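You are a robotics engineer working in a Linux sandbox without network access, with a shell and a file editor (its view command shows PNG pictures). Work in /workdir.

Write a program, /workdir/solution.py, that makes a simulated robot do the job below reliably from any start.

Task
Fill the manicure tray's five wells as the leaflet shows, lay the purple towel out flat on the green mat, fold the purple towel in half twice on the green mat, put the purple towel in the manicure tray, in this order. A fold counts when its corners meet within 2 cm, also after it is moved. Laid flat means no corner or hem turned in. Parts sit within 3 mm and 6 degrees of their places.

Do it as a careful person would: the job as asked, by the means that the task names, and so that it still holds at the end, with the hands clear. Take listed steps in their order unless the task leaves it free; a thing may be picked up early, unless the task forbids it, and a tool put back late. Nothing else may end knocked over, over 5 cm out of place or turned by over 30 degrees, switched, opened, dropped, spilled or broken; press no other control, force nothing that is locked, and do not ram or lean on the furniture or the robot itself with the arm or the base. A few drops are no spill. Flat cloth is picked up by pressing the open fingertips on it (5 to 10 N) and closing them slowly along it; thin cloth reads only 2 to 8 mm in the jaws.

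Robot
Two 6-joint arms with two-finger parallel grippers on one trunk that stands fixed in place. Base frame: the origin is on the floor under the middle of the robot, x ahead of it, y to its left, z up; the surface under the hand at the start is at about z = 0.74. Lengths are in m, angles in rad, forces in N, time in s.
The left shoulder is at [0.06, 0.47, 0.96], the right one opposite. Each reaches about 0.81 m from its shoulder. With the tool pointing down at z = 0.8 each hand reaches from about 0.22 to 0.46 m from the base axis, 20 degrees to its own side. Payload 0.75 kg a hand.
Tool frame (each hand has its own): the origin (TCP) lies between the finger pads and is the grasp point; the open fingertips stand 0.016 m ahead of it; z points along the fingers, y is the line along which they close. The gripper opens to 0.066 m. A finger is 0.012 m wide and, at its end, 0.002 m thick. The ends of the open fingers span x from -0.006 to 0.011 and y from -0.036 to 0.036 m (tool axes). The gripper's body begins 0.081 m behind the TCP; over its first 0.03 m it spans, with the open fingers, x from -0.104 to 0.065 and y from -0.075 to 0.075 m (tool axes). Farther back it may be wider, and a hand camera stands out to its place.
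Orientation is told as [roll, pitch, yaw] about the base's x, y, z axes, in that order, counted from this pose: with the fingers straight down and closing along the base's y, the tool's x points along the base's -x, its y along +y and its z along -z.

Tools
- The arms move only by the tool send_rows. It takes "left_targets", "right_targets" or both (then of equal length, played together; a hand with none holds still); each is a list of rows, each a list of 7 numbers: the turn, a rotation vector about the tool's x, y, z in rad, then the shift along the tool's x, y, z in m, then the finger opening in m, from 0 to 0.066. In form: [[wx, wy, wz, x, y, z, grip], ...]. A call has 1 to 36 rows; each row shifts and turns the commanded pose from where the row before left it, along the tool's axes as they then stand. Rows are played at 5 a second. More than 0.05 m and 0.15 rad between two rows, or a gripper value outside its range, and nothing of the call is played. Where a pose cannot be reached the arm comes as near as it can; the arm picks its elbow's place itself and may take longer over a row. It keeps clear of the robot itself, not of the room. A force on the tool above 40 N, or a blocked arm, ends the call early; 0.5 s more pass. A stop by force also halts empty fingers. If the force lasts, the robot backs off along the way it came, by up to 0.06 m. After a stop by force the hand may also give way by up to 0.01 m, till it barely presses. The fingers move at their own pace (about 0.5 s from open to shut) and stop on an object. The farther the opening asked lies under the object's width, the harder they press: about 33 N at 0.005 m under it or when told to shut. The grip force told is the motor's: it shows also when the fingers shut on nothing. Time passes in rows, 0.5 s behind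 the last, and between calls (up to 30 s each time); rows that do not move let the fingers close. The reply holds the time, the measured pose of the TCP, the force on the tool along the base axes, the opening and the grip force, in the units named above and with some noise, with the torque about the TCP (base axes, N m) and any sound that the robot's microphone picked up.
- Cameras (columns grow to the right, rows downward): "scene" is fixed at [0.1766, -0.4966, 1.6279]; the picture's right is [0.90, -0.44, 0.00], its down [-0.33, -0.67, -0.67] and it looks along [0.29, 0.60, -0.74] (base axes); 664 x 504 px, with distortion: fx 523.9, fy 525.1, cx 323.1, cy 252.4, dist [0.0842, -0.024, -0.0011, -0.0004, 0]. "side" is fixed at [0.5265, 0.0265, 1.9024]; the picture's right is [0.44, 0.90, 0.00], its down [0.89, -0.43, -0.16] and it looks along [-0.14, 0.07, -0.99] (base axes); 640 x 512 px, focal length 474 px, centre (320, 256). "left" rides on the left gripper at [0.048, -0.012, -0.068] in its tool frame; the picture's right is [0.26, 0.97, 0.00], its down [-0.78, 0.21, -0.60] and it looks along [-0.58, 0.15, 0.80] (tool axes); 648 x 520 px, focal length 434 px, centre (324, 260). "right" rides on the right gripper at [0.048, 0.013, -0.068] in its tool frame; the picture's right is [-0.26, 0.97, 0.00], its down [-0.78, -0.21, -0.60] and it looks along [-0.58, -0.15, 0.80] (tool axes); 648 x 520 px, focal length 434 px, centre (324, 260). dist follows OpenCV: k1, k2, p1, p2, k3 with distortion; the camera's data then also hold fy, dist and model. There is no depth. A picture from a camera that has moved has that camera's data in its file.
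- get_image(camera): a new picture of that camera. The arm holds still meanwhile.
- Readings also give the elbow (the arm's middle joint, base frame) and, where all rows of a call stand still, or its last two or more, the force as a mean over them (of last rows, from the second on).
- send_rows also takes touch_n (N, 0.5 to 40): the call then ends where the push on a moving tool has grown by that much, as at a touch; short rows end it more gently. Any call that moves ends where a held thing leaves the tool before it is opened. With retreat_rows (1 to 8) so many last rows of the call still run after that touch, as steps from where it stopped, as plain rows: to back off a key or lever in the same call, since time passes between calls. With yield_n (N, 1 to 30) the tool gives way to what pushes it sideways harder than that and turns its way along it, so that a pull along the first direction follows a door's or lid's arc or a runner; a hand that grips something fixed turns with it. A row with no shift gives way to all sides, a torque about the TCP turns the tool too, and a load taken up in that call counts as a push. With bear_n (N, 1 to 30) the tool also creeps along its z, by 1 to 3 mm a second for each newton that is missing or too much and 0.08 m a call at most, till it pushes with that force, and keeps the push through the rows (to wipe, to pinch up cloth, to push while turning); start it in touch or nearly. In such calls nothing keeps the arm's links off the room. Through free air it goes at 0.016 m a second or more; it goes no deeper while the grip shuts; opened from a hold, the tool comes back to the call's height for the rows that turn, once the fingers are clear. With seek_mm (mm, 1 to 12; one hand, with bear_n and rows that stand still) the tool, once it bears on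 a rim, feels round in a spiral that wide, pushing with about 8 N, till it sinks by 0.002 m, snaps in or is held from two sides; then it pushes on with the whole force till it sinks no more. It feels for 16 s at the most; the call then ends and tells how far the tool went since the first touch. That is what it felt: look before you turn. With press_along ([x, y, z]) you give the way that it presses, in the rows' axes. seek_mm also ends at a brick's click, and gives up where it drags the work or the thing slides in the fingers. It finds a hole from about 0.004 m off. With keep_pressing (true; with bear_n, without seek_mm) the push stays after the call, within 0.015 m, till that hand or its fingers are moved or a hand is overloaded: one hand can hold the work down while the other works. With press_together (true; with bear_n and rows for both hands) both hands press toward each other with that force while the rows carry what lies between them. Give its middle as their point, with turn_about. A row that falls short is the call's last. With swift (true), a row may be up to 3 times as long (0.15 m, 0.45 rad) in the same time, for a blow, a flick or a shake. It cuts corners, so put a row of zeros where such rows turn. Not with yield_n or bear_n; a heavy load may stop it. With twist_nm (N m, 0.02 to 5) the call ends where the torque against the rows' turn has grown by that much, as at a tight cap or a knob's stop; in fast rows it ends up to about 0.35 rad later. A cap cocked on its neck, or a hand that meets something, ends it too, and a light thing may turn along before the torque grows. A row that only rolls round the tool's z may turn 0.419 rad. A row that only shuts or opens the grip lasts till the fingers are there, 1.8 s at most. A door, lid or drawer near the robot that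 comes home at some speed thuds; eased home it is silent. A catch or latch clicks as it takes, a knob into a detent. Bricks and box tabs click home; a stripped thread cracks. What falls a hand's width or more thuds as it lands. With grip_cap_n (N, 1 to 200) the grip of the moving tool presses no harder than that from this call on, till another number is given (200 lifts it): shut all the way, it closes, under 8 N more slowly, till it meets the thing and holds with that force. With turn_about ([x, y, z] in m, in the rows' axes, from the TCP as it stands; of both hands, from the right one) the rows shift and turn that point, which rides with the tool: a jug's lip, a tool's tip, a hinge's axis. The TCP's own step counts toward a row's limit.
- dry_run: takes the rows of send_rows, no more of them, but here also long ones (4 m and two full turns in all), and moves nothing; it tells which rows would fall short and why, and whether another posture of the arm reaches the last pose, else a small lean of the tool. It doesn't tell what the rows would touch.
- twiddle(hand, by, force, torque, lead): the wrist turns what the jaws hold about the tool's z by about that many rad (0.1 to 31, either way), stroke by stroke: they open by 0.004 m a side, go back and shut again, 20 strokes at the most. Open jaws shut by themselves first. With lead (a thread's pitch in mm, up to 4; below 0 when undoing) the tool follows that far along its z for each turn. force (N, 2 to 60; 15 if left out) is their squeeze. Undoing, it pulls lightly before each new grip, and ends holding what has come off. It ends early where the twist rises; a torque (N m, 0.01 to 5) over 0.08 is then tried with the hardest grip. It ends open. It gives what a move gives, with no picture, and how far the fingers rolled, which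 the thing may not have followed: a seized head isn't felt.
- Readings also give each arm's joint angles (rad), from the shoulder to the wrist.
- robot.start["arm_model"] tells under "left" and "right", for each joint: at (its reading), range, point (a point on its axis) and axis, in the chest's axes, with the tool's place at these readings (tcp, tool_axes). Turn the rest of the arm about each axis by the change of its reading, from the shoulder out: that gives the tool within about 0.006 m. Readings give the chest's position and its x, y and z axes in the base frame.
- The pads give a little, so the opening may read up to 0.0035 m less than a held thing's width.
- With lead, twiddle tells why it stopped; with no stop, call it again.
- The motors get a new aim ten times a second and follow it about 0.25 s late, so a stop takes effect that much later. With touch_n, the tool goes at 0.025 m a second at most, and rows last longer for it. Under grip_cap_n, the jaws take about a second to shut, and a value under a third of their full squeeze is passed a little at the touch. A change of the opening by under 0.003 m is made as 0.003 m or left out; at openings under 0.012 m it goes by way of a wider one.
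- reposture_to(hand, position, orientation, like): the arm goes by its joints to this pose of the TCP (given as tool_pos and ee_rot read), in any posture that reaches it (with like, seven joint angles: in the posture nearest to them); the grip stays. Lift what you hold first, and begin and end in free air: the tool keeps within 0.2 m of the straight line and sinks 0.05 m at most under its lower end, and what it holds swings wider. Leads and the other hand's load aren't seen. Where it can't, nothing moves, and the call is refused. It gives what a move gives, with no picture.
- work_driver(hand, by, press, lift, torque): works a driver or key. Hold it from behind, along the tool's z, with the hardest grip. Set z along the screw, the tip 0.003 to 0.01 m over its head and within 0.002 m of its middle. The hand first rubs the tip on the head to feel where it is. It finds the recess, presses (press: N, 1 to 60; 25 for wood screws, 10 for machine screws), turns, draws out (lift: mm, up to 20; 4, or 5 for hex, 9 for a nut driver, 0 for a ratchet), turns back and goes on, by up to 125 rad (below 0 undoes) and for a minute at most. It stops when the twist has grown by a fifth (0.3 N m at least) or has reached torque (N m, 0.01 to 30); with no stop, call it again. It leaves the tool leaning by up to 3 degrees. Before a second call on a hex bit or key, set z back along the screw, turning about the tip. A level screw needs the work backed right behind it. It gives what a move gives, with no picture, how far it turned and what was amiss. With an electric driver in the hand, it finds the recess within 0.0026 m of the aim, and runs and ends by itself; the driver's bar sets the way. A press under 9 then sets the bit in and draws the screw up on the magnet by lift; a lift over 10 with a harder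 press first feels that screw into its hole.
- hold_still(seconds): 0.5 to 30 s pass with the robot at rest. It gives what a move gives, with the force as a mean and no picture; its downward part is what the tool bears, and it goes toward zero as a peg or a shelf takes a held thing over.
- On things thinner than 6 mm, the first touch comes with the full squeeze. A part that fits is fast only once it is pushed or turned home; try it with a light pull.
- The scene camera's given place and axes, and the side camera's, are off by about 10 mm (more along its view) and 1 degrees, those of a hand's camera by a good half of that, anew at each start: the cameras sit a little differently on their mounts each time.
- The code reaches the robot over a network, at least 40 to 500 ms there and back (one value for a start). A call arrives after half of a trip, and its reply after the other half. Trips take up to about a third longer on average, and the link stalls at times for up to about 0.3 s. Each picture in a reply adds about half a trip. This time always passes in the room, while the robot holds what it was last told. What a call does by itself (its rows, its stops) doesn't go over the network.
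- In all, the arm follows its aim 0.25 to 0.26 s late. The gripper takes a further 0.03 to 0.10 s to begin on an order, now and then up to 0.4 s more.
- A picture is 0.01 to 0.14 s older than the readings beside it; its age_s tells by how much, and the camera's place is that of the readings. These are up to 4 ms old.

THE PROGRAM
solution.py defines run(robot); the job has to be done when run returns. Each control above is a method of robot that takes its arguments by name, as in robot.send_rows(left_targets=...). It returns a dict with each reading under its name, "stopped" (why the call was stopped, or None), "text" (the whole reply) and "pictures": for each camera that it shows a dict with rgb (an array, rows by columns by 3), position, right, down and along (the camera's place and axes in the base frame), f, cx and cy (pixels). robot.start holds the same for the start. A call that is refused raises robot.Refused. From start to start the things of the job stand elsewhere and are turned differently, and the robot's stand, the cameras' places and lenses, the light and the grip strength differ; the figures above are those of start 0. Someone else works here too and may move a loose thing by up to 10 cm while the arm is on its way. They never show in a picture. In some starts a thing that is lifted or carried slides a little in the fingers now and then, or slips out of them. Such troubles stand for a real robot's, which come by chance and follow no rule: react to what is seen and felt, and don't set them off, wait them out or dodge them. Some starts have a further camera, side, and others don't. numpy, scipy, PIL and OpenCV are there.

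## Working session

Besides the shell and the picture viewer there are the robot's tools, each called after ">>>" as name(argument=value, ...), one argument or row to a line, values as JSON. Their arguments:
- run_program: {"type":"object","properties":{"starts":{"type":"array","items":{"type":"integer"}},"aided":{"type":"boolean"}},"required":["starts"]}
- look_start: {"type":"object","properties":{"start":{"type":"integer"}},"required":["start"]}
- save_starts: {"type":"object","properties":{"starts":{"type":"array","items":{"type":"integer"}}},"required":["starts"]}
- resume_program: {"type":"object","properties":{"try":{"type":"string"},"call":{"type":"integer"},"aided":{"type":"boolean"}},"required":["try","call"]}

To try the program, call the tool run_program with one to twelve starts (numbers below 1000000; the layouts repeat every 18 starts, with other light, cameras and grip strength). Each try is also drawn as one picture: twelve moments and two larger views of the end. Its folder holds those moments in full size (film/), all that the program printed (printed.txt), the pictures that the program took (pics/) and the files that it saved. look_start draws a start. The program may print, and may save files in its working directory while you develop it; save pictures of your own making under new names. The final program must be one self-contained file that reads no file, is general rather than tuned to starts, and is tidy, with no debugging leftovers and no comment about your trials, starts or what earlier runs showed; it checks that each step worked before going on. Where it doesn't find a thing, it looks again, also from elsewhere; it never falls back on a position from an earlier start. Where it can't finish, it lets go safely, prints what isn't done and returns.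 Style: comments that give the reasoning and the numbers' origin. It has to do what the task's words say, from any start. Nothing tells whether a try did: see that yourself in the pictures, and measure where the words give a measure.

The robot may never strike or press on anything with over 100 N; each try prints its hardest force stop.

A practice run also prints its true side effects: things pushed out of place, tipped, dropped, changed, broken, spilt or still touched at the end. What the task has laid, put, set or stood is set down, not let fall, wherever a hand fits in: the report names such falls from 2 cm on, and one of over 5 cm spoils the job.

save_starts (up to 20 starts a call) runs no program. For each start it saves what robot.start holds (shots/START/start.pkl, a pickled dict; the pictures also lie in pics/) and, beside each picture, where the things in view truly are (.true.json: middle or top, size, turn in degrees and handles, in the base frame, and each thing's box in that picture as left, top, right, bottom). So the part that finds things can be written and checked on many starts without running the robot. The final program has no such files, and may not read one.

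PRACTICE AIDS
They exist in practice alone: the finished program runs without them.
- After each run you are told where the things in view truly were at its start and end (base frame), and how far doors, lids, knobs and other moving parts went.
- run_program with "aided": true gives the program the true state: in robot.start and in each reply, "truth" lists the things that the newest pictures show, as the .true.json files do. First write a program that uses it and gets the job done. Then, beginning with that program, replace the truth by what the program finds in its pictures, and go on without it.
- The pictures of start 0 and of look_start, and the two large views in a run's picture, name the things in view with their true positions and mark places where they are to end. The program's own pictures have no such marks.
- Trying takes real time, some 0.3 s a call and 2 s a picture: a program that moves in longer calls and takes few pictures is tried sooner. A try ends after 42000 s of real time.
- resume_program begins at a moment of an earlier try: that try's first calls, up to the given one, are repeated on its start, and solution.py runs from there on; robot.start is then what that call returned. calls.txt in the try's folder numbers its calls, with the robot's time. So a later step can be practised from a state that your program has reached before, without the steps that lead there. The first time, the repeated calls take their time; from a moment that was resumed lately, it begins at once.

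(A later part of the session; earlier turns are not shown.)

View /workdir/v/m.png

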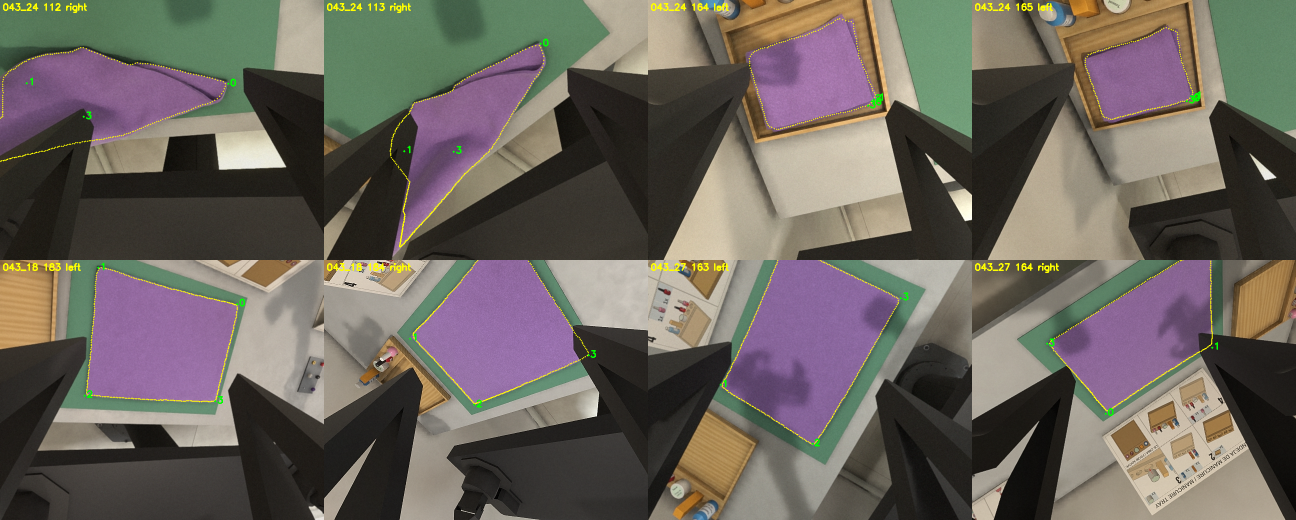

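```bash
cd /workdir && wc -l src/*.py exp/*.py && cat mk.sh res.sh && cat src/d_rig.py
```

```text
   168 src/a_kin.py
   215 src/b_view.py
   261 src/c_calib.py
   192 src/d_rig.py
   270 src/e_parts.py
   274 src/f_bench.py
   415 src/g_filling.py
   297 src/h_cloth.py
   337 src/i_towel.py
    35 exp/base.py
    28 exp/cal1.py
    52 exp/cal2.py
    28 exp/col.py
   156 exp/dbg.py
    31 exp/e1.py
    10 exp/e10.py
    33 exp/e2.py
    25 exp/e3.py
     6 exp/e4.py
    18 exp/e5.py
    69 exp/e6.py
    31 exp/e7.py
    59 exp/e8.py
    20 exp/e9.py
    18 exp/fing.py
    35 exp/fing2.py
     3 exp/go.py
    12 exp/grip.py
    15 exp/hold.py
    47 exp/hold2.py
    11 exp/hold3.py
     9 exp/hold4.py
    20 exp/lag.py
    18 exp/loc.py
    50 exp/mock.py
    31 exp/prof.py
   286 exp/r1.py
   215 exp/r2.py
    19 exp/rect.py
    28 exp/t1.py
    31 exp/t2.py
    23 exp/t3.py
    18 exp/t4.py
    15 exp/t5.py
    11 exp/t6.py
    22 exp/t7.py
    21 exp/t8.py
     8 exp/w.py
    18 exp/wall.py
  4014 total
#!/bin/sh
cd /workdir; cat src/*.py exp/dbg.py exp/$1.py > solution.py; python3 -c "exec(open('solution.py').read())"; date
#!/bin/sh
# res.sh n : result lines of the n newest runs
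cd /workdir; for d in $(ls runs | tail -$1); do echo $d; grep "RESULT\|Error\|Setback\|##$2" runs/$d/notes.txt | cut -c1-190; done


# ======================================================================================
# Moving the arms
# ======================================================================================

OTHER = {"left": "right", "right": "left"}


class Setback(Exception):
    """A step went wrong in a way that a fresh look and a new attempt may mend."""


class Failure(Exception):
    """The job cannot be finished."""


def box_points(low, high, spacing):
    """Points that cover the surface of a box."""
    axes = [np.linspace(a, b, max(2, int(round((b - a) / spacing)) + 1)) for a, b in zip(low, high)]
    points = np.stack(np.meshgrid(*axes), axis=-1).reshape(-1, 3)
    return points[np.any((points == low) | (points == high), axis=1)]


def finger_points():
    points = []
    for z in (0.016, 0.010, 0.003, -0.005, -0.014, -0.024, -0.034, -0.045, -0.057, -0.07):
        x0, x1, y0, y1 = (np.interp(-z, -FINGER[:, 0], FINGER[:, i]) for i in range(1, 5))
        points += [[x, y, z] for x in np.linspace(x0, x1, 2 + int((x1 - x0) / 0.011)) for y in (y0, y1)]
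    return np.array(points)


# The rigid parts of a hand in its tool frame, measured in the other hand's pictures:
# rail, motor and wrist, the bracket on one side, the camera on the other.
HAND_BOXES = (((-0.025, -0.075, -0.105), (0.025, 0.075, -0.081)), ((-0.035, -0.035, -0.235), (0.035, 0.035, -0.105)),
              ((-0.106, -0.028, -0.148), (-0.05, 0.028, -0.103)), ((0.04, -0.025, -0.092), (0.066, 0.025, -0.068)))
HAND_POINTS = np.vstack([box_points(low, high, 0.024) for low, high in HAND_BOXES])
FINGER_POINTS = finger_points()


def jaw_points(width):
    one = FINGER_POINTS + [0, width / 2, 0]
    return np.vstack([one, one * [1, -1, 1]])


def arm_points(side, tool):
    """Points on the hand, without its fingers, and on the forearm's underside and flanks."""
    q = joints_for(side, tool)
    elbow = SHOULDER[side] + turn_z(MIRROR[side] * q[0]) @ turn([0, q[1], 0]) @ UPPER_ARM
    spine = np.linspace(tool.outer([0, 0, -HAND]), elbow, 10)[:7]
    flank = 0.04 * at_height(left_of(outward(side, elbow)), 0.0)
    return np.vstack([tool.outer(HAND_POINTS), spine - 0.035 * UP, spine + flank, spine - flank])


def box_distance(points, low, high):
    beyond = np.maximum(np.asarray(low) - points, points - np.asarray(high))
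    return norm(np.maximum(beyond, 0)) + np.minimum(beyond.max(axis=-1), 0)


class Rig:
    """The robot, driven by true tool poses in the table's frame."""

    def __init__(self, robot):
        self.robot, self.reply = robot, robot.start
        self.cal = Calibration(robot.start)
        self.fixed_cameras = [name for name in robot.start["pictures"] if name not in SHOULDER]
        self.command = {side: read_pose(self.reply, side) for side in SHOULDER}   # rows count from this
        self.aim = dict(self.command)                          # where each tool is meant to be
        self.trim = {side: np.zeros(6) for side in SHOULDER}   # extra command that overcomes friction
        self.grip = {side: OPEN for side in SHOULDER}
        self.adrift = set()                                    # arms whose command is only guessed
        self.gains = {}

    # ---- sensing ----

    def tool(self, side):
        return self.cal.true_tool(side, read_pose(self.reply, side), read_joints(self.reply, side))

    def width(self, side):
        return self.reply[side + "_width"]

    def look(self, camera, picture=None):
        picture = picture or self.robot.get_image(camera=camera)["pictures"][camera]
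        view = View(camera, picture, self.gains.get(camera))
        self.gains[camera] = view.gains
        if camera in SHOULDER:
            view.joints = read_joints(self.reply, camera)
            self.hide_fingers(view, self.width(camera))
        view.pose, view.tray = self.cal.camera_pose(view), self.cal.frame("tray")
        for side in SHOULDER.keys() - {camera}:
            self._hide_arm(view, side)
        return view

    def hide_fingers(self, view, width):
        for sign in (-1, 1):
            for i in range(4):
                corners = view.project(finger_corners(FINGER[i:i + 2], width, sign), self.cal.mount[view.camera])
                view.hidden |= grown(hull_mask(view.shape, corners), 3 if i == 0 else 8)

    def _hide_arm(self, view, side):
        tool = self.tool(side)
        joints = joint_frames(side, read_joints(self.reply, side))[0]
        cube = box_points([-0.045] * 3, [0.045] * 3, 1)
        solids = [tool.outer(box_points(low, high, 1)) for low, high in HAND_BOXES]
        solids += [tool.outer(finger_corners(FINGER, self.width(side), sign)) for sign in (-1, 1)]
        solids += [np.vstack([cube + joints[i], cube + joints[i + 1]]) for i in (1, 2)]
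        mask = np.zeros(view.shape, bool)
        for solid in solids:
            if view.pose.inner(solid)[:, 2].min() > 0.03:
                mask |= hull_mask(view.shape, view.project(solid))
        view.hidden |= grown(mask, 3)

    # ---- moving ----

    def follow(self, paths, step=0.03, grips=None, rest=0, **options):
        """Take one or both tools through their lists of poses, in step with each other.

        `step` is the most metres per row, `grips` the openings to reach evenly on the way,
        and `rest` the number of still rows at the end.
        """
        lines = {side: [self.command[side]] + [
            within_reach(side, self.cal.reading_for(side, pose).nudged(self.trim[side])) for pose in path]
            for side, path in paths.items()}
        # Rows that each leg needs; a row may turn by 0.15 rad at the most.
        legs = np.max([[max(norm(b.p - a.p) / step, norm(a.twist_to(b)[:3]) / min(0.14, 8 * step), 1e-6)
                        for a, b in zip(line, line[1:])] for line in lines.values()], axis=0)
        stops = np.r_[0, np.cumsum(legs)]
        count = int(np.ceil(stops[-1]))
        progress = np.interp(np.linspace(0, stops[-1], count + 1), stops, np.arange(len(stops)))
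        rows = {}
        for side, line in lines.items():
            poses = [line[int(s)].blend(line[min(int(s) + 1, len(line) - 1)], s % 1) for s in progress]
            openings = np.linspace(self.grip[side], (grips or {}).get(side, self.grip[side]), count + 1)[1:]
            moves = [a.inv() @ b for a, b in zip(poses, poses[1:])]
            rows[side] = [[*turn_of(move.R), *move.p, opening] for move, opening in zip(moves, openings)]
            rows[side] += [[0.0] * 6 + [openings[-1]]] * rest
            self.command[side], self.aim[side] = line[-1], paths[side][-1]
        self._play(rows, options)

    def set_jaws(self, openings, **options):
        """Run each named hand's jaws through its list of openings; the arms hold still."""
        self._play({side: [[0.0] * 6 + [opening] for opening in series] for side, series in openings.items()}, options)

    def _play(self, rows, options):
        for first in range(0, len(next(iter(rows.values()))), 36):   # a call takes 36 rows at the most
            targets = {side + "_targets": np.array(part[first:first + 36], float).tolist() for side, part in rows.items()}
            self.reply = self.robot.send_rows(**targets, **options)
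            self.grip.update({side: targets[side + "_targets"][-1][6] for side in rows})
            short = [key for key in self.reply if "out of reach" in key]
            if self.reply["stopped"] or short:
                for side in rows:
                    self.command[side], self.aim[side] = read_pose(self.reply, side), self.tool(side)
                    self.trim[side][:] = 0
                    self.adrift.add(side)
                if self.reply["stopped"]:
                    raise Setback(f"the move was stopped: {self.reply['stopped']}")

    def move(self, side, pose, step=0.03, **options):
        self.follow({side: [pose]}, step, **options)

    def refresh_command(self, side):
        """After a stop, make the commanded pose known again by naming it outright."""
        if side in self.adrift:
            self.adrift.discard(side)
            pose = self.command[side]
            try:
                self.reply = self.robot.reposture_to(
                    hand=side, position=pose.p.tolist(), like=list(self.reply[side + "_joint angles"]),
                    orientation=Rotation.from_matrix(pose.R @ DOWN_POSE).as_euler("xyz").tolist())
            except self.robot.Refused:
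                pass   # the guess is good to a centimetre, which the trim makes up for

    def miss(self, side):
        """The twist from where the tool is to where it is meant to be."""
        return self.tool(side).twist_to(self.aim[side])

    def retrim(self, side, gain=0.85):
        """Lean the command against the soft joints' lag, for the moves that follow."""
        limit = np.r_[[0.06] * 3, [0.025] * 3]
        self.trim[side] = np.clip(self.trim[side] + gain * self.miss(side), -limit, limit)

    def creep(self, goals, shares, step=0.02):
        """Go straight to the goals in stages, and trim after each.

        Friction holds a joint back by the same amount as long as it keeps its direction,
        so what one stage measures is right for the next.
        """
        starts = dict(self.aim)
        for share in shares:
            self.follow({side: [starts[side].blend(goal, share)] for side, goal in goals.items()}, step)
            for side in goals:
                self.retrim(side)
```

```bash
cd /workdir && cat src/h_cloth.py
```

```text
# ======================================================================================
# Seeing and holding cloth
# ======================================================================================

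TOWEL = np.array([0.293, 0.396])             # width and length, measured on the flat towel
LAYER = 0.006                                # the height that each loose layer of it takes up
NIP = np.array([FINGER_MIDDLE, 0.0, TIP])    # where cloth leaves the jaws, in the tool's frame
BITE = 0.03                                  # how far inside a hem the inner fingertip comes down
HELD = 0.012                                 # most of that slides out again; this much stays in the jaws
RIDGE = 0.036                                # the breadth of cloth that is gathered into a ridge

# A way to take hold: what speaks against it, the line along which the jaws close, their opening,
# and the tool's poses with open and with shut jaws.
Pinch = collections.namedtuple("Pinch", "cost across opening wide shut")
NO_PINCH = Pinch(np.inf, None, None, None, None)


def crossing(point, way, other_point, other_way):
    return point + way * ((other_point - point) @ left_of(other_way)) / (way @ left_of(other_way))


def colour_steps(view, start, end, z, offsets):
    """How sharply the colour changes across each of some parallel lines (NaN where a line is not seen).

    The lines lie 1 mm apart, at `offsets` to the left of start-end. The weave averages out along them.
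    """
    lines = np.linspace(start, end, 16)[:, None] + offsets[:, None] * left_of(unit(end - start))
    pixels = view.project(at_height(lines, z))
    profile = np.log(sample(view.rgb, pixels) + 0.02).mean(axis=0)
    steps = np.abs(ndimage.correlate1d(profile, [-0.5, -0.5, 0, 0.5, 0.5], axis=0, mode="nearest")).max(axis=1)
    return np.where(view.shows(pixels).all(axis=0), steps, np.nan)


class Footprint:
    """The ground that the towel covers: the places that look purple in every view that shows them."""

    def __init__(self, views, z=MAT_Z + LAYER / 2):
        self.views, self.z, self.grid = views, z, Grid(*WORK_AREA, 0.002)
        masks = [ndimage.binary_fill_holes(view.paint("purple")) for view in views]
        purple = painted_share(views, masks, at_height(self.grid.xy, z), 1) > 0.8
        patches = blobs(grown(shrunk(grown(purple, 3), 4), 1), 1000)   # closes slits and drops slivers
        if not patches:
            raise Setback("the towel is not to be seen there")
        self.mask = ndimage.binary_fill_holes(patches[0])
        self.area = self.mask.sum() * self.grid.cell ** 2
        self.middle = self.grid.xy[self.mask].mean(axis=0)
        self.outline = self.grid.points(outlines(self.mask, 1.0)[0][0])

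    def rim(self):
        """Spots all round, a little outside the outline."""
        return self.grid.points(outlines(grown(self.mask, 5))[0][0][::12])

    def corners(self, reach=14):
        """The outline's pointed places as (point, direction into the cloth, angle), sharpest first."""
        ring = self.outline
        before, after = (unit(np.roll(ring, shift, axis=0) - ring) for shift in (reach, -reach))
        inward = unit(before + after)
        convex = sample(self.mask.view(np.uint8), self.grid.cells(ring + 0.008 * inward)) > 0.5
        angles = np.where(convex, np.arccos(np.clip((before * after).sum(axis=1), -1, 1)), np.pi)
        peaks = np.flatnonzero((angles == ndimage.minimum_filter1d(angles, reach + 1, mode="wrap")) & (angles < 2.7))
        return [(ring[i], inward[i], angles[i]) for i in sorted(peaks, key=angles.__getitem__)]

    def corner_near(self, corner, *ways):
        """Where two sides of the outline meet that run from about `corner` in about these directions."""
        for _ in range(3):
            sides = []
            for way in ways:
                along, aside = (self.outline - corner) @ way, (self.outline - corner) @ left_of(way)
                # The tip itself is left out, since it may be rounded or stand up.
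                near = (along > 0.018) & (along < 0.07) & (np.abs(aside) < np.minimum(0.8 * along, 0.04))
                slope, start = np.polyfit(along[near], aside[near], 1) if near.sum() > 10 else (0.0, 0.0)
                sides += [corner + start * left_of(way), way + np.clip(slope, -0.4, 0.4) * left_of(way)]
            corner = crossing(*sides)
        return corner

    def quad(self):
        """The corners of a four-sided outline, anticlockwise from the near right one."""
        box = cv2.boxPoints(cv2.minAreaRect(self.outline.astype(np.float32))).astype(float)
        box = box[np.argsort([heading(corner - box.mean(axis=0)) for corner in box])]
        return np.array([self.corner_near(box[i], unit(box[i - 1] - box[i]), unit(box[i - 3] - box[i])) for i in range(4)])

    def hem_share(self, start, end):
        """Along how much (0 to 1) of the line between two points an edge is to be seen."""
        stops, offsets = np.linspace(start, end, 15)[1:-1], np.arange(-0.02, 0.02, 0.001)
        steps = np.array([[colour_steps(view, a, b, self.z + LAYER, offsets).max() for view in self.views]
                          for a, b in zip(stops, stops[1:])])
        # Plain cloth gives steps of 0.03, a hem 0.3 and more; a shadow's edge is in few of the views.
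        return np.mean(2 * (steps > 0.1).sum(axis=1) > np.isfinite(steps).sum(axis=1))


class Hands:
    """Pinching, carrying and letting go of cloth. Places are those of the nip between the fingertips."""

    def __init__(self, bench):
        self.bench, self.rig = bench, bench.rig
        self.holding = {}   # side -> the hand's yaw less the heading of the finger that came down on the cloth
        self.blanks = {side: self.rig.look(side) for side in SHOULDER}
        for view in self.blanks.values():   # these only tell what a camera would see past the open fingers
            view.hidden[:] = False
            self.rig.hide_fingers(view, OPEN)

    def nip(self, side):
        return self.rig.aim[side].outer(NIP)

    def lean(self, side):
        """The level vector towards which, and by whose length, the fingers are swung from straight down."""
        fingers = self.rig.aim[side].R[:, 2]
        return unit(fingers[:2]) * np.arccos(np.clip(-fingers[2], -1, 1))

    def yaw(self, side):
        """Where the hand's camera would face if the fingers were swung straight down."""
        swing = tool_axes(0.0, norm(self.lean(side)), heading(self.lean(side))) @ DOWN_POSE
        return heading(-swing.T @ self.rig.aim[side].R[:, 0])

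    def pose_at(self, side, point, yaw, lean=(0.0, 0.0)):
        """The hand with its nip at a point, leaning as nearly as wanted as the arm's reach lets it."""
        way = outward(side, point)[:2]
        most = min(1.5, 0.78 + 4 * max(0.0, point[2] - MAT_Z - 0.01))   # more, and the hand's body would touch down
        for share in (1.0, 0.8, 0.6, 0.4, 0.2, 0.0):
            for extra in np.arange(0, 1.6, 0.04):
                swing = np.multiply(lean, share * np.clip(1.3 - extra, 0, 1)) + extra * way
                R = tool_axes(yaw, min(norm(swing), most), heading(swing))
                tool = Pose(point - R @ NIP, R)
                if self.bench.allows(side, tool, 0.01):
                    # A lean that is merely wished for must not straighten the wrist or come near anything.
                    q = joints_for(side, tool)
                    if not share or (q[4] * np.cos(q[3]) > 0.3 and self.bench.gap(arm_points(side, tool), ground=False) > 0.015):
                        return tool
                    break
        raise Setback("the towel would have to go beyond the arm's reach")

    # ---- taking hold ----

    @staticmethod
    def astride(toe, across, R, opening, roll):
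        """The tool with its outer fingertip at `toe`, rolled so that the inner one is the higher."""
        R = turn(-roll * at_height(left_of(across), 0.0)) @ R
        return Pose(toe + R[:, 1] * np.sign(R[:2, 1] @ across) * opening / 2 - R @ NIP, R)

    def pinch_plan(self, side, edge, inward, layers=1, slack=0.5, ending=None, deeper=0.0):
        """The best way to pinch an edge of the cloth.

        The jaws close along `inward`, or up to `slack` radians off it. The inner fingertip pins the
        cloth and stays put; the outer one slides along the ground and turns the hem up. `ending` is
        the heading that the inner finger is to get later, for which the wrist must have room.
        """
        def fits(tool, width):
            return self.bench.allows(side, tool, 0.008) and self.bench.room(side, tool, width, ["tray"], touching=True) > 0.004

        bite, margin = BITE + 0.005 * (layers - 1) + deeper, 0.006 + 0.002 * layers
        opening = bite + margin
        roll = 0.004 * (layers - 1) / opening   # pressed layers are 4 mm thick
        best = NO_PINCH
        for off in sorted(np.linspace(-slack, slack, 1 + 2 * int(np.ceil(slack / 0.13))), key=abs):
            across = towards(heading(inward) + off)
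            pin = edge + inward * bite
            level = self.bench.ground([pin, pin - across * opening])[:, 2].max()
            bearing = heading(outward(side, pin)) - (0 if ending is None else wrap(ending - heading(inward)) / 2)
            yaw = bearing + wrap(heading(across) + np.pi / 2 - bearing, np.pi)
            for lean in np.arange(0, 0.8, 0.06) * np.sign(towards(yaw) @ outward(side, pin)[:2]):
                cost = abs(off) + 0.6 * lean ** 2
                if cost >= best.cost:
                    break
                R = tool_axes(yaw, lean, yaw)
                wide = self.astride(at_height(pin - across * opening, level), across, R, opening, roll)
                shut = self.astride(at_height(pin, level + 0.6 * roll * opening), across, R, 0.0, 1.5 * roll)
                if fits(wide, opening) and fits(shut, 0.0):
                    best = Pinch(cost, across, opening, wide, shut)
        return best

    def ridge_plan(self, side, point, across):
        """A plan like that for gathering a ridge at a point, with both fingertips on the cloth."""
        bearing = heading(outward(side, point))
        yaw = bearing + wrap(heading(across) + np.pi / 2 - bearing, np.pi)
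        for lean in np.arange(0.3, 0.8, 0.06):
            R = tool_axes(yaw, lean, yaw)
            tool = Pose(self.bench.ground(point) - R @ NIP, R)
            if self.bench.allows(side, tool, 0.008):
                return Pinch(0.6 * lean ** 2, across, RIDGE, tool, tool)
        return NO_PINCH

    def pinch(self, plans):
        """Carry out a pinch plan with each named hand, and lift the cloth a little."""
        rig = self.rig
        if any(plan is NO_PINCH for plan in plans.values()):
            raise Setback("that part of the towel is out of reach")
        _, across, openings, wide, shut = (dict(zip(plans, part)) for part in zip(*plans.values()))
        idle = {side: self.bench.hub(side) for side in SHOULDER.keys() - plans.keys() - self.holding.keys()}
        if idle:
            self.bench.travel(idle)
        self.bench.travel({side: tool.shifted(UP * 0.09) for side, tool in wide.items()}, TABLE_Z + 0.16, grips=openings)
        rig.creep({side: tool.shifted(UP * 0.03) for side, tool in wide.items()}, [0.5, 1.0])
        # The arm gives with the square of its reach; so much too deep presses with about 7 N.
        press = {side: -UP * (0.001 + 0.025 * norm((tool.p - SHOULDER[side])[:2]) ** 2) for side, tool in wide.items()}
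        rig.follow({side: [wide[side].shifted(press[side])] for side in plans}, 0.008)
        self.spy("down", plans)
        rig.follow({side: [shut[side].shifted(press[side])] for side in plans}, 0.002,
                   grips={side: 0.0 for side in plans}, rest=3, grip_cap_n=200)
        self.holding.update({side: wrap(self.yaw(side) - heading(across[side])) for side in plans})
        self.spy("shut", plans)
        for side in plans:
            rig.trim[side][:] = 0
        rig.follow({side: [shut[side].shifted(UP * 0.045)] for side in plans}, 0.012)
        self.spy("up", plans)
        self.check_hold()

    def check_hold(self):
        # One layer reads 2.4 mm or more, empty jaws under 0.5 mm.
        if any(self.rig.width(side) < 0.0012 for side in self.holding):
            raise Setback("the towel is not in the fingers")

    def spy(self, tag, sides):
        pass

    # ---- carrying ----

    def carry(self, paths, faces=None, leans=None, step=0.025, rest=0):
        """Take the nips through their lists of points.

        On the way each hand swings evenly to its lean, and turns until the finger that came
        down on the cloth is on the side that `faces` gives as a heading.
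        """
        poses = {}
        for side, path in paths.items():
            line = np.vstack([self.nip(side), path])
            shares = np.linspace(0, 1, 1 + len(path) * max(1, 8 // len(path)))[1:]
            points = np.array([np.interp(shares, np.linspace(0, 1, len(line)), axis) for axis in line.T]).T
            # Counted from the arm's own direction, the yaw never passes through the wrist's stop.
            first = last = wrap(self.yaw(side) - heading(outward(side, line[0])))
            if faces:
                last += wrap(faces[side] + self.holding[side] - heading(outward(side, line[-1])) - first)
            last = np.clip(last, -2.7, 2.7)
            lean, new_lean = self.lean(side), leans[side] if leans else 0.0
            poses[side] = [self.pose_at(side, point, heading(outward(side, point)) + first + share * (last - first),
                                        lean + share * (new_lean - lean)) for point, share in zip(points, shares)]
        self.rig.follow(poses, step, rest=rest)
        self.check_hold()

    def settle(self, points):
        """Bring the nips the last few centimetres to their points, as exactly as may be."""
        for side in points:
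            self.rig.retrim(side)
        self.rig.creep({side: self.pose_at(side, point, self.yaw(side), self.lean(side)) for side, point in points.items()},
                       [0.6, 1.0], 0.01)
        self.spy("laid", points)

    def let_go(self, backs):
        """Open the named hands and draw each away along its level direction, then up."""
        rig = self.rig
        rig.set_jaws({side: [min(OPEN, max(0.0, rig.width(side)) + 0.018)] for side in backs})
        for side in backs:
            self.holding.pop(side, None)
            rig.trim[side][5] = max(rig.trim[side][5], 0.0) + 0.008   # friction now works the other way
        self.spy("open", backs)
        rig.follow({side: [rig.aim[side].shifted(at_height(0.025 * back, z)) for z in (0.025, 0.09)]
                    for side, back in backs.items()}, 0.015)
        rig.set_jaws({side: [OPEN] for side in backs})

    # ---- looking ----

    def glance(self, spots, views, distance):
        """One more registered view by each free hand, from where it best shows the spots least seen so far."""
        bench, spots = self.bench, at_height(spots, MAT_Z)
        need = 0.2 ** sum((view.shows(view.project(spots)) for view in views), np.zeros(len(spots)))
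        free = [side for side in SHOULDER if side not in self.holding]
        free.sort(key=lambda side: norm(spots.mean(axis=0) - SHOULDER[side]))
        goals, lookers = {}, []
        for side in free:
            other = goals.get(OTHER[side], None if OTHER[side] in free else self.rig.aim[OTHER[side]])
            posts = (tool for tool in self._posts(side, spots, need / need.sum(), distance, views)
                     if other is None or bench.apart(side, tool, other) > 0.07)
            goals[side] = next(posts, None)
            lookers += [side] * bool(goals[side])
            goals[side] = goals[side] or bench.hub(side)
        bench.travel(goals, rest=1)
        fresh = [self.rig.look(side) for side in lookers]
        if fresh:
            bench.register(fresh)
        return fresh

    def _posts(self, side, spots, weights, distance, views):
        """Poses to look from, best first: steep, near, clear of the fingers, and soon got to."""
        blank, middle, posts = self.blanks[side], (spots.mean(axis=0) + weights @ spots) / 2, []
        for yaw in heading(outward(side, middle)) + np.arange(-2.5, 2.6, 0.5):
            for lean, more in ((-0.2, 0.0), (0.15, 0.08), (0.45, 0.0), (0.5, 0.15)):
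                tool = self.bench.viewpoint(side, middle, yaw, distance + more, lean)
                if tool is None or tool.p[1] * MIRROR[side] > -0.02:   # each hand keeps to its own side
                    continue
                camera = tool @ self.rig.cal.mount[side]
                if all(norm(camera.p - view.pose.p) > 0.25 * distance for view in views):
                    pixels, rays = blank.project(spots, camera), camera.p - spots
                    clear = np.all([blank.shows(pixels + [margin, 10], 20) for margin in (-15, 15)], axis=0)
                    worth = weights @ (clear * unit(rays)[:, 2] * np.sqrt(distance / norm(rays)))
                    posts.append((worth - 0.04 * norm(self.rig.aim[side].twist_to(tool)[:3]), tool))
        return [tool for _, tool in sorted(posts, key=lambda post: -post[0])]
```

```bash
cd /workdir && cat src/i_towel.py
```

```text
# ======================================================================================
# Steps 2 to 4: the towel
# ======================================================================================

INWARD = {side: np.array([0.0, MIRROR[side]]) for side in SHOULDER}   # from each hand towards the other
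ATTEMPTS = 6
ASIDE = 0.028
NEAREST = 0.23   # cloth that hangs nearer than this would touch the robot's plinth


def round_about(point, radius):
    return point[:2] + radius * circle(12)


def axes_of(corners):
    """The directions away from the robot and to the left, of corners that run anticlockwise from the near right."""
    along = unit(corners[2] + corners[3] - corners[0] - corners[1])
    return -left_of(along), along


class Towel:
    """Lays the towel out, folds it twice and puts it in the tray."""

    def __init__(self, bench):
        self.bench, self.rig, self.hands = bench, bench.rig, Hands(bench)
        self.last_seen = bench.mat.p if bench.heap is None else bench.heap.data.mean(axis=0)
        bench.heap = None

    def run(self):
        for _ in range(ATTEMPTS):
            try:
                strip = self.fold_lengthwise(self.lay_flat())
                self.stow(self.even_out(self.fold_across(strip)))
                return
            except Setback as setback:
                print(f"towel: {setback}")
                self.put_down()
        raise Failure("the towel could not be folded and put in the tray")

    def put_down(self):
        """Lower whatever is held to the mat and let go of it."""
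        hands = self.hands
        empty = [side for side in SHOULDER if side not in hands.holding or self.rig.width(side) < 0.0012]
        if empty:
            hands.let_go({side: np.zeros(2) for side in empty})
            self.bench.travel({side: self.bench.hub(side) for side in empty})
        if hands.holding:
            nips = {side: hands.nip(side) for side in hands.holding}
            middle = np.mean(list(nips.values()), axis=0)
            self.last_seen = np.array([self.bench.mat.p[0] - 0.04, 0.03, middle[2]])
            spots = {side: self.last_seen + 0.9 * (nip - middle) for side, nip in nips.items()}
            hands.carry({side: [spot, at_height(spot, MAT_Z + 0.04)] for side, spot in spots.items()})
            hands.let_go({side: np.zeros(2) for side in spots})

    def see(self, spots, distance=0.4, z=MAT_Z + LAYER / 2):
        """The towel's footprint, looked for among the spots first, with all its rim seen twice if may be."""
        views = []
        for _ in range(4):
            views += self.hands.glance(spots, views, distance)
            try:
                shape = Footprint(views, z)
            except Setback:
                views = self.bench.sweep()
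                shape = Footprint(views, z)
            spots = shape.rim()
            if np.min(sum(view.shows(view.project(at_height(spots, z))) for view in views)) >= 2:
                break
        self.last_seen = shape.middle
        return shape

    def see_end(self, point, radius, z=MAT_Z + LAYER / 2):
        """The footprint round a point where the towel lies while a hand holds up the rest of it."""
        views = []
        for _ in range(2):
            views += self.hands.glance(round_about(point, radius), views, 0.28)
        return Footprint(views, z)

    # ---- laying out ----

    def lay_flat(self):
        """Drape the towel by a long hem until it is seen to lie flat on the mat. Returns its corners."""
        shape, drapes = self.see(round_about(self.last_seen, 0.17)), 0
        for _ in range(8):
            if self.lies_flat(shape):
                return shape.quad()
            hem = self.free_hem(shape) if shape.area > 0.7 * TOWEL.prod() and drapes < 3 else None
            if hem is None:
                shape, drapes = self.open_out(shape), 0
                hem = self.free_hem(shape)
            if hem is not None:
                shape, drapes = self.spread(*hem), drapes + 1
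        raise Setback("it would not lie flat")

    def lies_flat(self, shape):
        """A turned-in hem makes a side short, and a turned-in corner leaves the place bare where the hems meet."""
        corners = shape.quad()
        sides = norm(corners - np.roll(corners, -1, axis=0))
        return (shape.area > 0.96 * TOWEL.prod() and np.all(np.abs(sides - np.tile(TOWEL, 2)) < 0.012)
                and cdist(corners, shape.outline).min(axis=1).max() < 0.012
                and np.all(np.abs(self.bench.mat.inner(at_height(corners, 0.0))[:, :2]) < LANDMARKS["mat"][:2] / 2)
                and all(plan is not NO_PINCH for plan in self.ridge_plans(corners).values()))

    def free_hem(self, shape):
        """(pinch plans, span, face) for the best long hem that lies free from corner to corner, or None."""
        best = (np.inf, None)
        for right, left in itertools.permutations([corner for corner in shape.corners() if corner[2] < 2.4], 2):
            length = norm(left[0] - right[0])
            if left[0][1] - right[0][1] < 0.12 or not TOWEL[1] - 0.07 < length < TOWEL[1] + 0.025:
                continue
            share = shape.hem_share(right[0], left[0])
            # Lifted by this hem, the side that is up now faces the way in which the cloth lies from it.
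            face = 0.0 if (shape.middle - right[0]) @ left_of(left[0] - right[0]) < 0 else np.pi
            # The far edge of a towel that lies double is a fold and no hem.
            if share > 0.6 and (face == 0 or shape.area > 0.7 * TOWEL.prod()):
                plans = {side: self.hands.pinch_plan(side, *corner[:2], slack=0.7, ending=face)
                         for side, corner in (("left", left), ("right", right))}
                cost = (0.3 * sum(plan.cost for plan in plans.values()) - 2 * share + 20 * abs(length - TOWEL[1])
                        + max(left[2], 1.9) + max(right[2], 1.9) + 0.1 * face)
                if cost < best[0]:
                    best = (cost, (plans, min(length, TOWEL[1]) - 0.024, face))
        return best[1]

    def spread(self, plans, span, face):
        """Lift the towel by the ends of a long hem and drape it over the mat."""
        mat = self.bench.mat.p
        far = min(mat[0] + TOWEL[0] / 2, 0.685)   # the right arm reaches no corner beyond that
        middle = np.array([far - TOWEL[0] / 2, mat[1] - 0.01])
        self.hands.pinch(plans)
        self.drape(span, TOWEL[0] - HELD, [far - 0.022, middle[1]], {side: face for side in SHOULDER})
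        self.hands.let_go({side: unit([1.0, 0.0] - 0.5 * INWARD[side]) for side in SHOULDER})
        return self.see(middle + 0.75 * TOWEL * circle(4), 0.45)

    def drape(self, span, drop, end, faces):
        """Hang the cloth, `drop` long, between the hands and draw it over the table's front edge up to `end`.

        The edge strokes it smooth, and its free parts trail towards the robot.
        """
        def carry(*stops, **options):
            self.hands.carry({side: [at_height([x, end[1]] - INWARD[side] * (span - slack) / 2, MAT_Z + z)
                                     for x, z, slack in stops] for side in SHOULDER},
                             faces, {side: 0.55 * INWARD[side] for side in SHOULDER}, **options)

        front = self.bench.mat.p[0] + TABLE_FRONT
        before = max(front - 0.03, NEAREST)
        slack = max(0.02, span - norm(self.hands.nip("left") - self.hands.nip("right")))
        carry((front + 0.15, 0.2, slack), (front + 0.13, drop + 0.07, 0.02))
        carry((before, drop + 0.05, 0.0), rest=2)
        self.hands.spy("stretched", SHOULDER)
        shares = np.array([0.2, 0.4, 0.6, 0.75, 0.88])
        radii = drop - 0.05 + shares * (end[0] - front - drop + 0.05)
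        carry((before, drop - 0.05, 0.0), *zip(front + radii * np.sin(shares * np.pi / 2), radii * np.cos(shares * np.pi / 2),
                                               0 * shares), (end[0], 0.02, 0.0), step=0.018)
        self.hands.spy("draped", SHOULDER)

    def open_out(self, shape):
        """Turn a heap into two overlapping triangles, the upper one with a free long hem.

        However the towel is held, its lowest point is a corner; and held by a corner, its
        lowest point is the opposite one. Draped by those two, it folds along its diagonal.
        """
        hands = self.hands
        grips = [(side, hands.pinch_plan(side, point, inward, 2, slack=1.2), angle)
                 for point, inward, angle in shape.corners() for side in SHOULDER]
        if not grips:
            raise Setback("no place to take hold of it was found")
        side, plan, _ = min(grips, key=lambda grip: grip[1].cost + abs(grip[2] - 1.6) + np.random.uniform(0, 0.3))
        hands.pinch({side: plan})
        for _ in range(5):
            length = self.hang(side)
            self.take_lowest_corner(side, length)
            if length > norm(TOWEL) - 0.05:
                break
            hands.carry({side: [at_height(hands.nip(side)[:2] - 0.25 * length * INWARD[side], MAT_Z + 0.04)]},
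                        leans={side: 0.5 * INWARD[side]})
            hands.let_go({side: -INWARD[side]})
            side = OTHER[side]
        else:
            raise Setback("it would not hang by one corner")
        drop = TOWEL.prod() / norm(TOWEL)
        end = np.array([self.bench.mat.p[0] + 0.06, 0.04])
        self.drape(length - HELD - 0.025, drop, end, self.facing_each_other())
        hands.let_go({side: -INWARD[side] for side in SHOULDER})
        return self.see(end + [[0, -0.25], [0, 0.25], [-drop, -0.1], [-drop, 0.1]], 0.45)

    def facing_each_other(self):
        """Faces that put a finger of each holding hand, whichever needs less of the wrist, towards the other hand."""
        return {side: -np.copysign(np.pi / 2, offset) for side, offset in self.hands.holding.items()}

    def hang(self, side):
        """Let the towel hang free from one hand, and see with the other how far down it reaches."""
        hands, bench, other = self.hands, self.bench, OTHER[side]
        top = at_height([bench.mat.p[0] - 0.11, 0] - 0.03 * INWARD[side], MAT_Z + norm(TOWEL) + 0.05)
        bench.travel({other: bench.hub(other)})
        hands.carry({side: [at_height(0.7 * hands.nip(side) + 0.3 * top, MAT_Z + 0.26), top]}, self.facing_each_other(),
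                    step=0.03)
        views = []
        for x, y in ((0.27, 0.36), (0.5, 0.3)):
            post = np.array([x, y * MIRROR[side], TRAVEL_Z])
            bench.travel({other: hands.pose_at(other, post, heading(top - post), 0.55 * unit((top - post)[:2]))}, rest=1)
            views.append(self.rig.look(other))
        views += bench.fixed_views()
        column = Grid(top - 0.14, top + 0.14, 0.008).xy.reshape(-1, 2)
        points = np.vstack([at_height(column, z) for z in np.arange(MAT_Z + 0.01, top[2] - 0.15, 0.008)])
        points = points[painted_share(views, [view.paint("purple") for view in views], points) > 0.9]
        if not len(points):
            raise Setback("it is not seen to hang from the hand")
        # The very tip is too thin and dark to show.
        return min(self.rig.tool(side).outer(NIP)[2] - points[:, 2].min() + 0.015, norm(TOWEL) - HELD)

    def take_lowest_corner(self, side, length):
        """Trail the hanging towel so that its lowest corner comes to lie flat, and pinch that with the other hand."""
        hands, way = self.hands, INWARD[side]
        spot = np.array([self.bench.mat.p[0] - 0.11, 0.0])
        stops = ((0.09, length), (-0.03, length - 0.05), (-0.12, length - 0.11), (-0.45 * length, 0.55 * length))
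        hands.carry({side: [at_height(spot + y * way, MAT_Z + z) for y, z in stops]}, self.facing_each_other(),
                    {side: 0.4 * way}, step=0.022)
        corners = [corner for corner in self.see_end(spot, 0.1).corners() if norm(corner[0] - spot) < 0.2]
        if not corners:
            raise Setback("its lowest corner is not to be seen")
        point, inward, _ = max(corners, key=lambda corner: norm(corner[0] - hands.nip(side)[:2]) - 0.03 * max(corner[2], 1.8))
        hands.pinch({OTHER[side]: hands.pinch_plan(OTHER[side], point, inward, slack=1.2)})

    # ---- folding ----

    def ridge_plans(self, corners):
        """Pinches just inside the middles of the short hems."""
        away, along = axes_of(corners)
        middles = {"right": corners[:2].mean(axis=0), "left": corners[2:].mean(axis=0)}
        return {side: self.hands.ridge_plan(side, middle + 0.02 * MIRROR[side] * along + 0.001 * away, away)
                for side, middle in middles.items()}

    def fold_lengthwise(self, corners):
        """Lift the towel by its middle line, so that it hangs double, and lay it down so. Returns the strip."""
        def carry(stops, lean, **options):
            hands.carry({side: [at_height([max(x, NEAREST), end[1]] - INWARD[side] * span / 2, MAT_Z + z) for x, z in stops]
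                         for side in SHOULDER}, {side: 0.0 for side in SHOULDER},
                        {side: 0.3 * INWARD[side] + [lean, 0.0] for side in SHOULDER}, **options)

        hands, mat = self.hands, self.bench.mat.p
        end = np.array([max(mat[0] - 0.025, 0.46), mat[1] + 0.015])
        hands.pinch(self.ridge_plans(corners))
        span = norm(hands.nip("left") - hands.nip("right")) - 0.003
        carry([(corners[:, 0].mean(), 0.16), (end[0] - 0.24, 0.175)], 0.0, step=0.02, rest=2)
        hands.spy("hung", SHOULDER)
        # The hems touch down on a shallow slope, so that both of them trail and neither is tucked under.
        carry([(end[0] - 0.21, 0.135), (end[0] - 0.13, 0.1), (end[0] - 0.06, 0.06), (end[0], 0.02)], -0.5, step=0.012)
        hands.let_go({side: np.array([1.0, 0.0]) for side in SHOULDER})
        strip = self.see(end + [[-0.14, -0.2], [0, -0.2], [0, 0.2], [-0.14, 0.2]], 0.36, MAT_Z + 1.5 * LAYER)
        corners = strip.quad()
        away, along = axes_of(corners)
        self.inspect({"right": (corners[0], unit(away + along)), "left": (corners[3], unit(away - along))}, MAT_Z + 2 * LAYER)
        return corners

    def inspect(self, corners, z):
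        views = {side: [] for side in corners}
        for offset in (-0.7, 0.0, 0.7):
            goals = {}
            for side, (point, inward) in corners.items():
                posts = (self.bench.viewpoint(side, at_height(point, z), heading(inward) + offset, distance) for distance in (0.17, 0.2, 0.25))
                goals[side] = next(filter(None, posts), self.bench.hub(side))
            self.bench.travel(goals, MAT_Z + 0.1, rest=1)
            for side in corners:
                views[side].append(self.rig.look(side))
        self.bench.register(sum(views.values(), []))
        return views

    def fold_across(self, corners):
        """Bring the strip's left end over onto its right one. Returns the packet."""
        def carry(stops, lean):
            hands.carry({side: [at_height(end + x * away + y * along, MAT_Z + z) for x, y, z in stops]},
                        {side: heading(-along)}, {side: lean * away}, step=0.014)

        hands, side = self.hands, "left"
        away, along = axes_of(corners)
        hands.pinch({side: hands.pinch_plan(side, corners[3] + ASIDE * away, -along, 2, 0.1, deeper=0.004)})
        inset = (ASIDE - 0.007) * away + 0.043 * along
        end = corners[0] + inset
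        length = norm(end - hands.nip(side)[:2])
        # The arch is high, lest the lower half be dragged, and leans over the strip's closed side,
        # which would else swing in under the hand.
        carry([(0.005, length - 0.03, 0.09), (0.03, length - 0.07, 0.15), (0.03, length / 2, 0.19), (0.03, 0.15, 0.175)], 0.1)
        hands.spy("high", [side])
        end = self.see_end(corners[0] + 0.03 * (away + along), 0.06, MAT_Z + 2 * LAYER).corner_near(corners[0], away, along)
        self.a_end = end
        end = end + inset
        self.bench.travel({OTHER[side]: self.bench.hub(OTHER[side])})
        carry([(0.025, 0.06, 0.125), (0.015, 0.015, 0.065)], 0.3)
        hands.settle({side: at_height(end, MAT_Z + 0.024)})
        hands.let_go({side: -along})
        packet = self.see(end - inset + np.outer([0, 1, 1, 0], 0.15 * away) + np.outer([0, 0, 1, 1], 0.2 * along),
                          0.28, MAT_Z + 2 * LAYER).quad()
        self.bench.travel({"left": self.bench.hub("left")})
        self.inspect({"right": (packet[0], unit(away + along))}, MAT_Z + 3 * LAYER)
        return packet

    # ---- putting away ----

    def berth(self, size):
        """Where in the tray the packet's loose corners are to lie, and the direction of its diagonal from there."""
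        tray = self.bench.tray
        middle = tray.outer(at_height(np.mean(COMPARTMENT, axis=0), 0.0))[:2]
        diagonal = tray.R[:2, :2] @ size
        diagonal *= np.sign(diagonal @ outward("left", middle)[:2])   # so the hand ends at the nearer corner
        return middle - diagonal / 2, unit(diagonal)

    def shift_packet(self, corners, goal, goal_way):
        """Lift the packet by its four loose corners, which keeps them together, and trail it down until they lie at a goal."""
        def carry(stops, lean, **options):
            hands.carry({side: [at_height(corner + ahead * way, MAT_Z + z) for ahead, z in stops]},
                        {side: heading(way)}, {side: lean * way}, **options)

        hands, side = self.hands, "left"
        corner, way = corners[0], unit(corners[2] - corners[0])
        height = 0.36 if norm(goal - corner) > 0.1 else 0.27
        hands.pinch({side: hands.pinch_plan(side, corner + 0.008 * way, way, 4, 0.25, deeper=0.005)})
        carry([(0.105, 0.12), (0.175, 0.2), (0.235, 0.265), (0.235, height)], 0.0, step=0.018)
        corner, way = goal, goal_way
        carry([(0.22, height)], 0.0, step=0.02, rest=3)
        hands.spy("dangling", [side])
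        carry([(0.22, 0.22), (0.175, 0.18), (0.115, 0.125), (0.06, 0.068)], 0.5, step=0.012)
        hands.settle({side: self.bench.ground(corner + 0.034 * way) + UP * 0.018})
        hands.let_go({side: -0.6 * way})
        return self.see(round_about(corner + 0.125 * way, 0.12), 0.28, MAT_Z + 0.014).quad()

    def even_out(self, corners):
        way = unit(corners[2] - corners[0])
        packet = self.shift_packet(corners, corners[0] + [0.01, 0.06], way)
        self.bench.travel({"left": self.bench.hub("left")})
        self.inspect({"right": (packet[0], way)}, MAT_Z + 3 * LAYER)
        return packet

    def stow(self, corners):
        corner, way = self.berth(np.array(axes_of(corners)) @ (corners[2] - corners[0]))
        packet = self.shift_packet(corners, corner, way)
        self.inspect({"left": (packet[np.argmin(packet @ way)], way)}, MAT_Z + 0.02)
```

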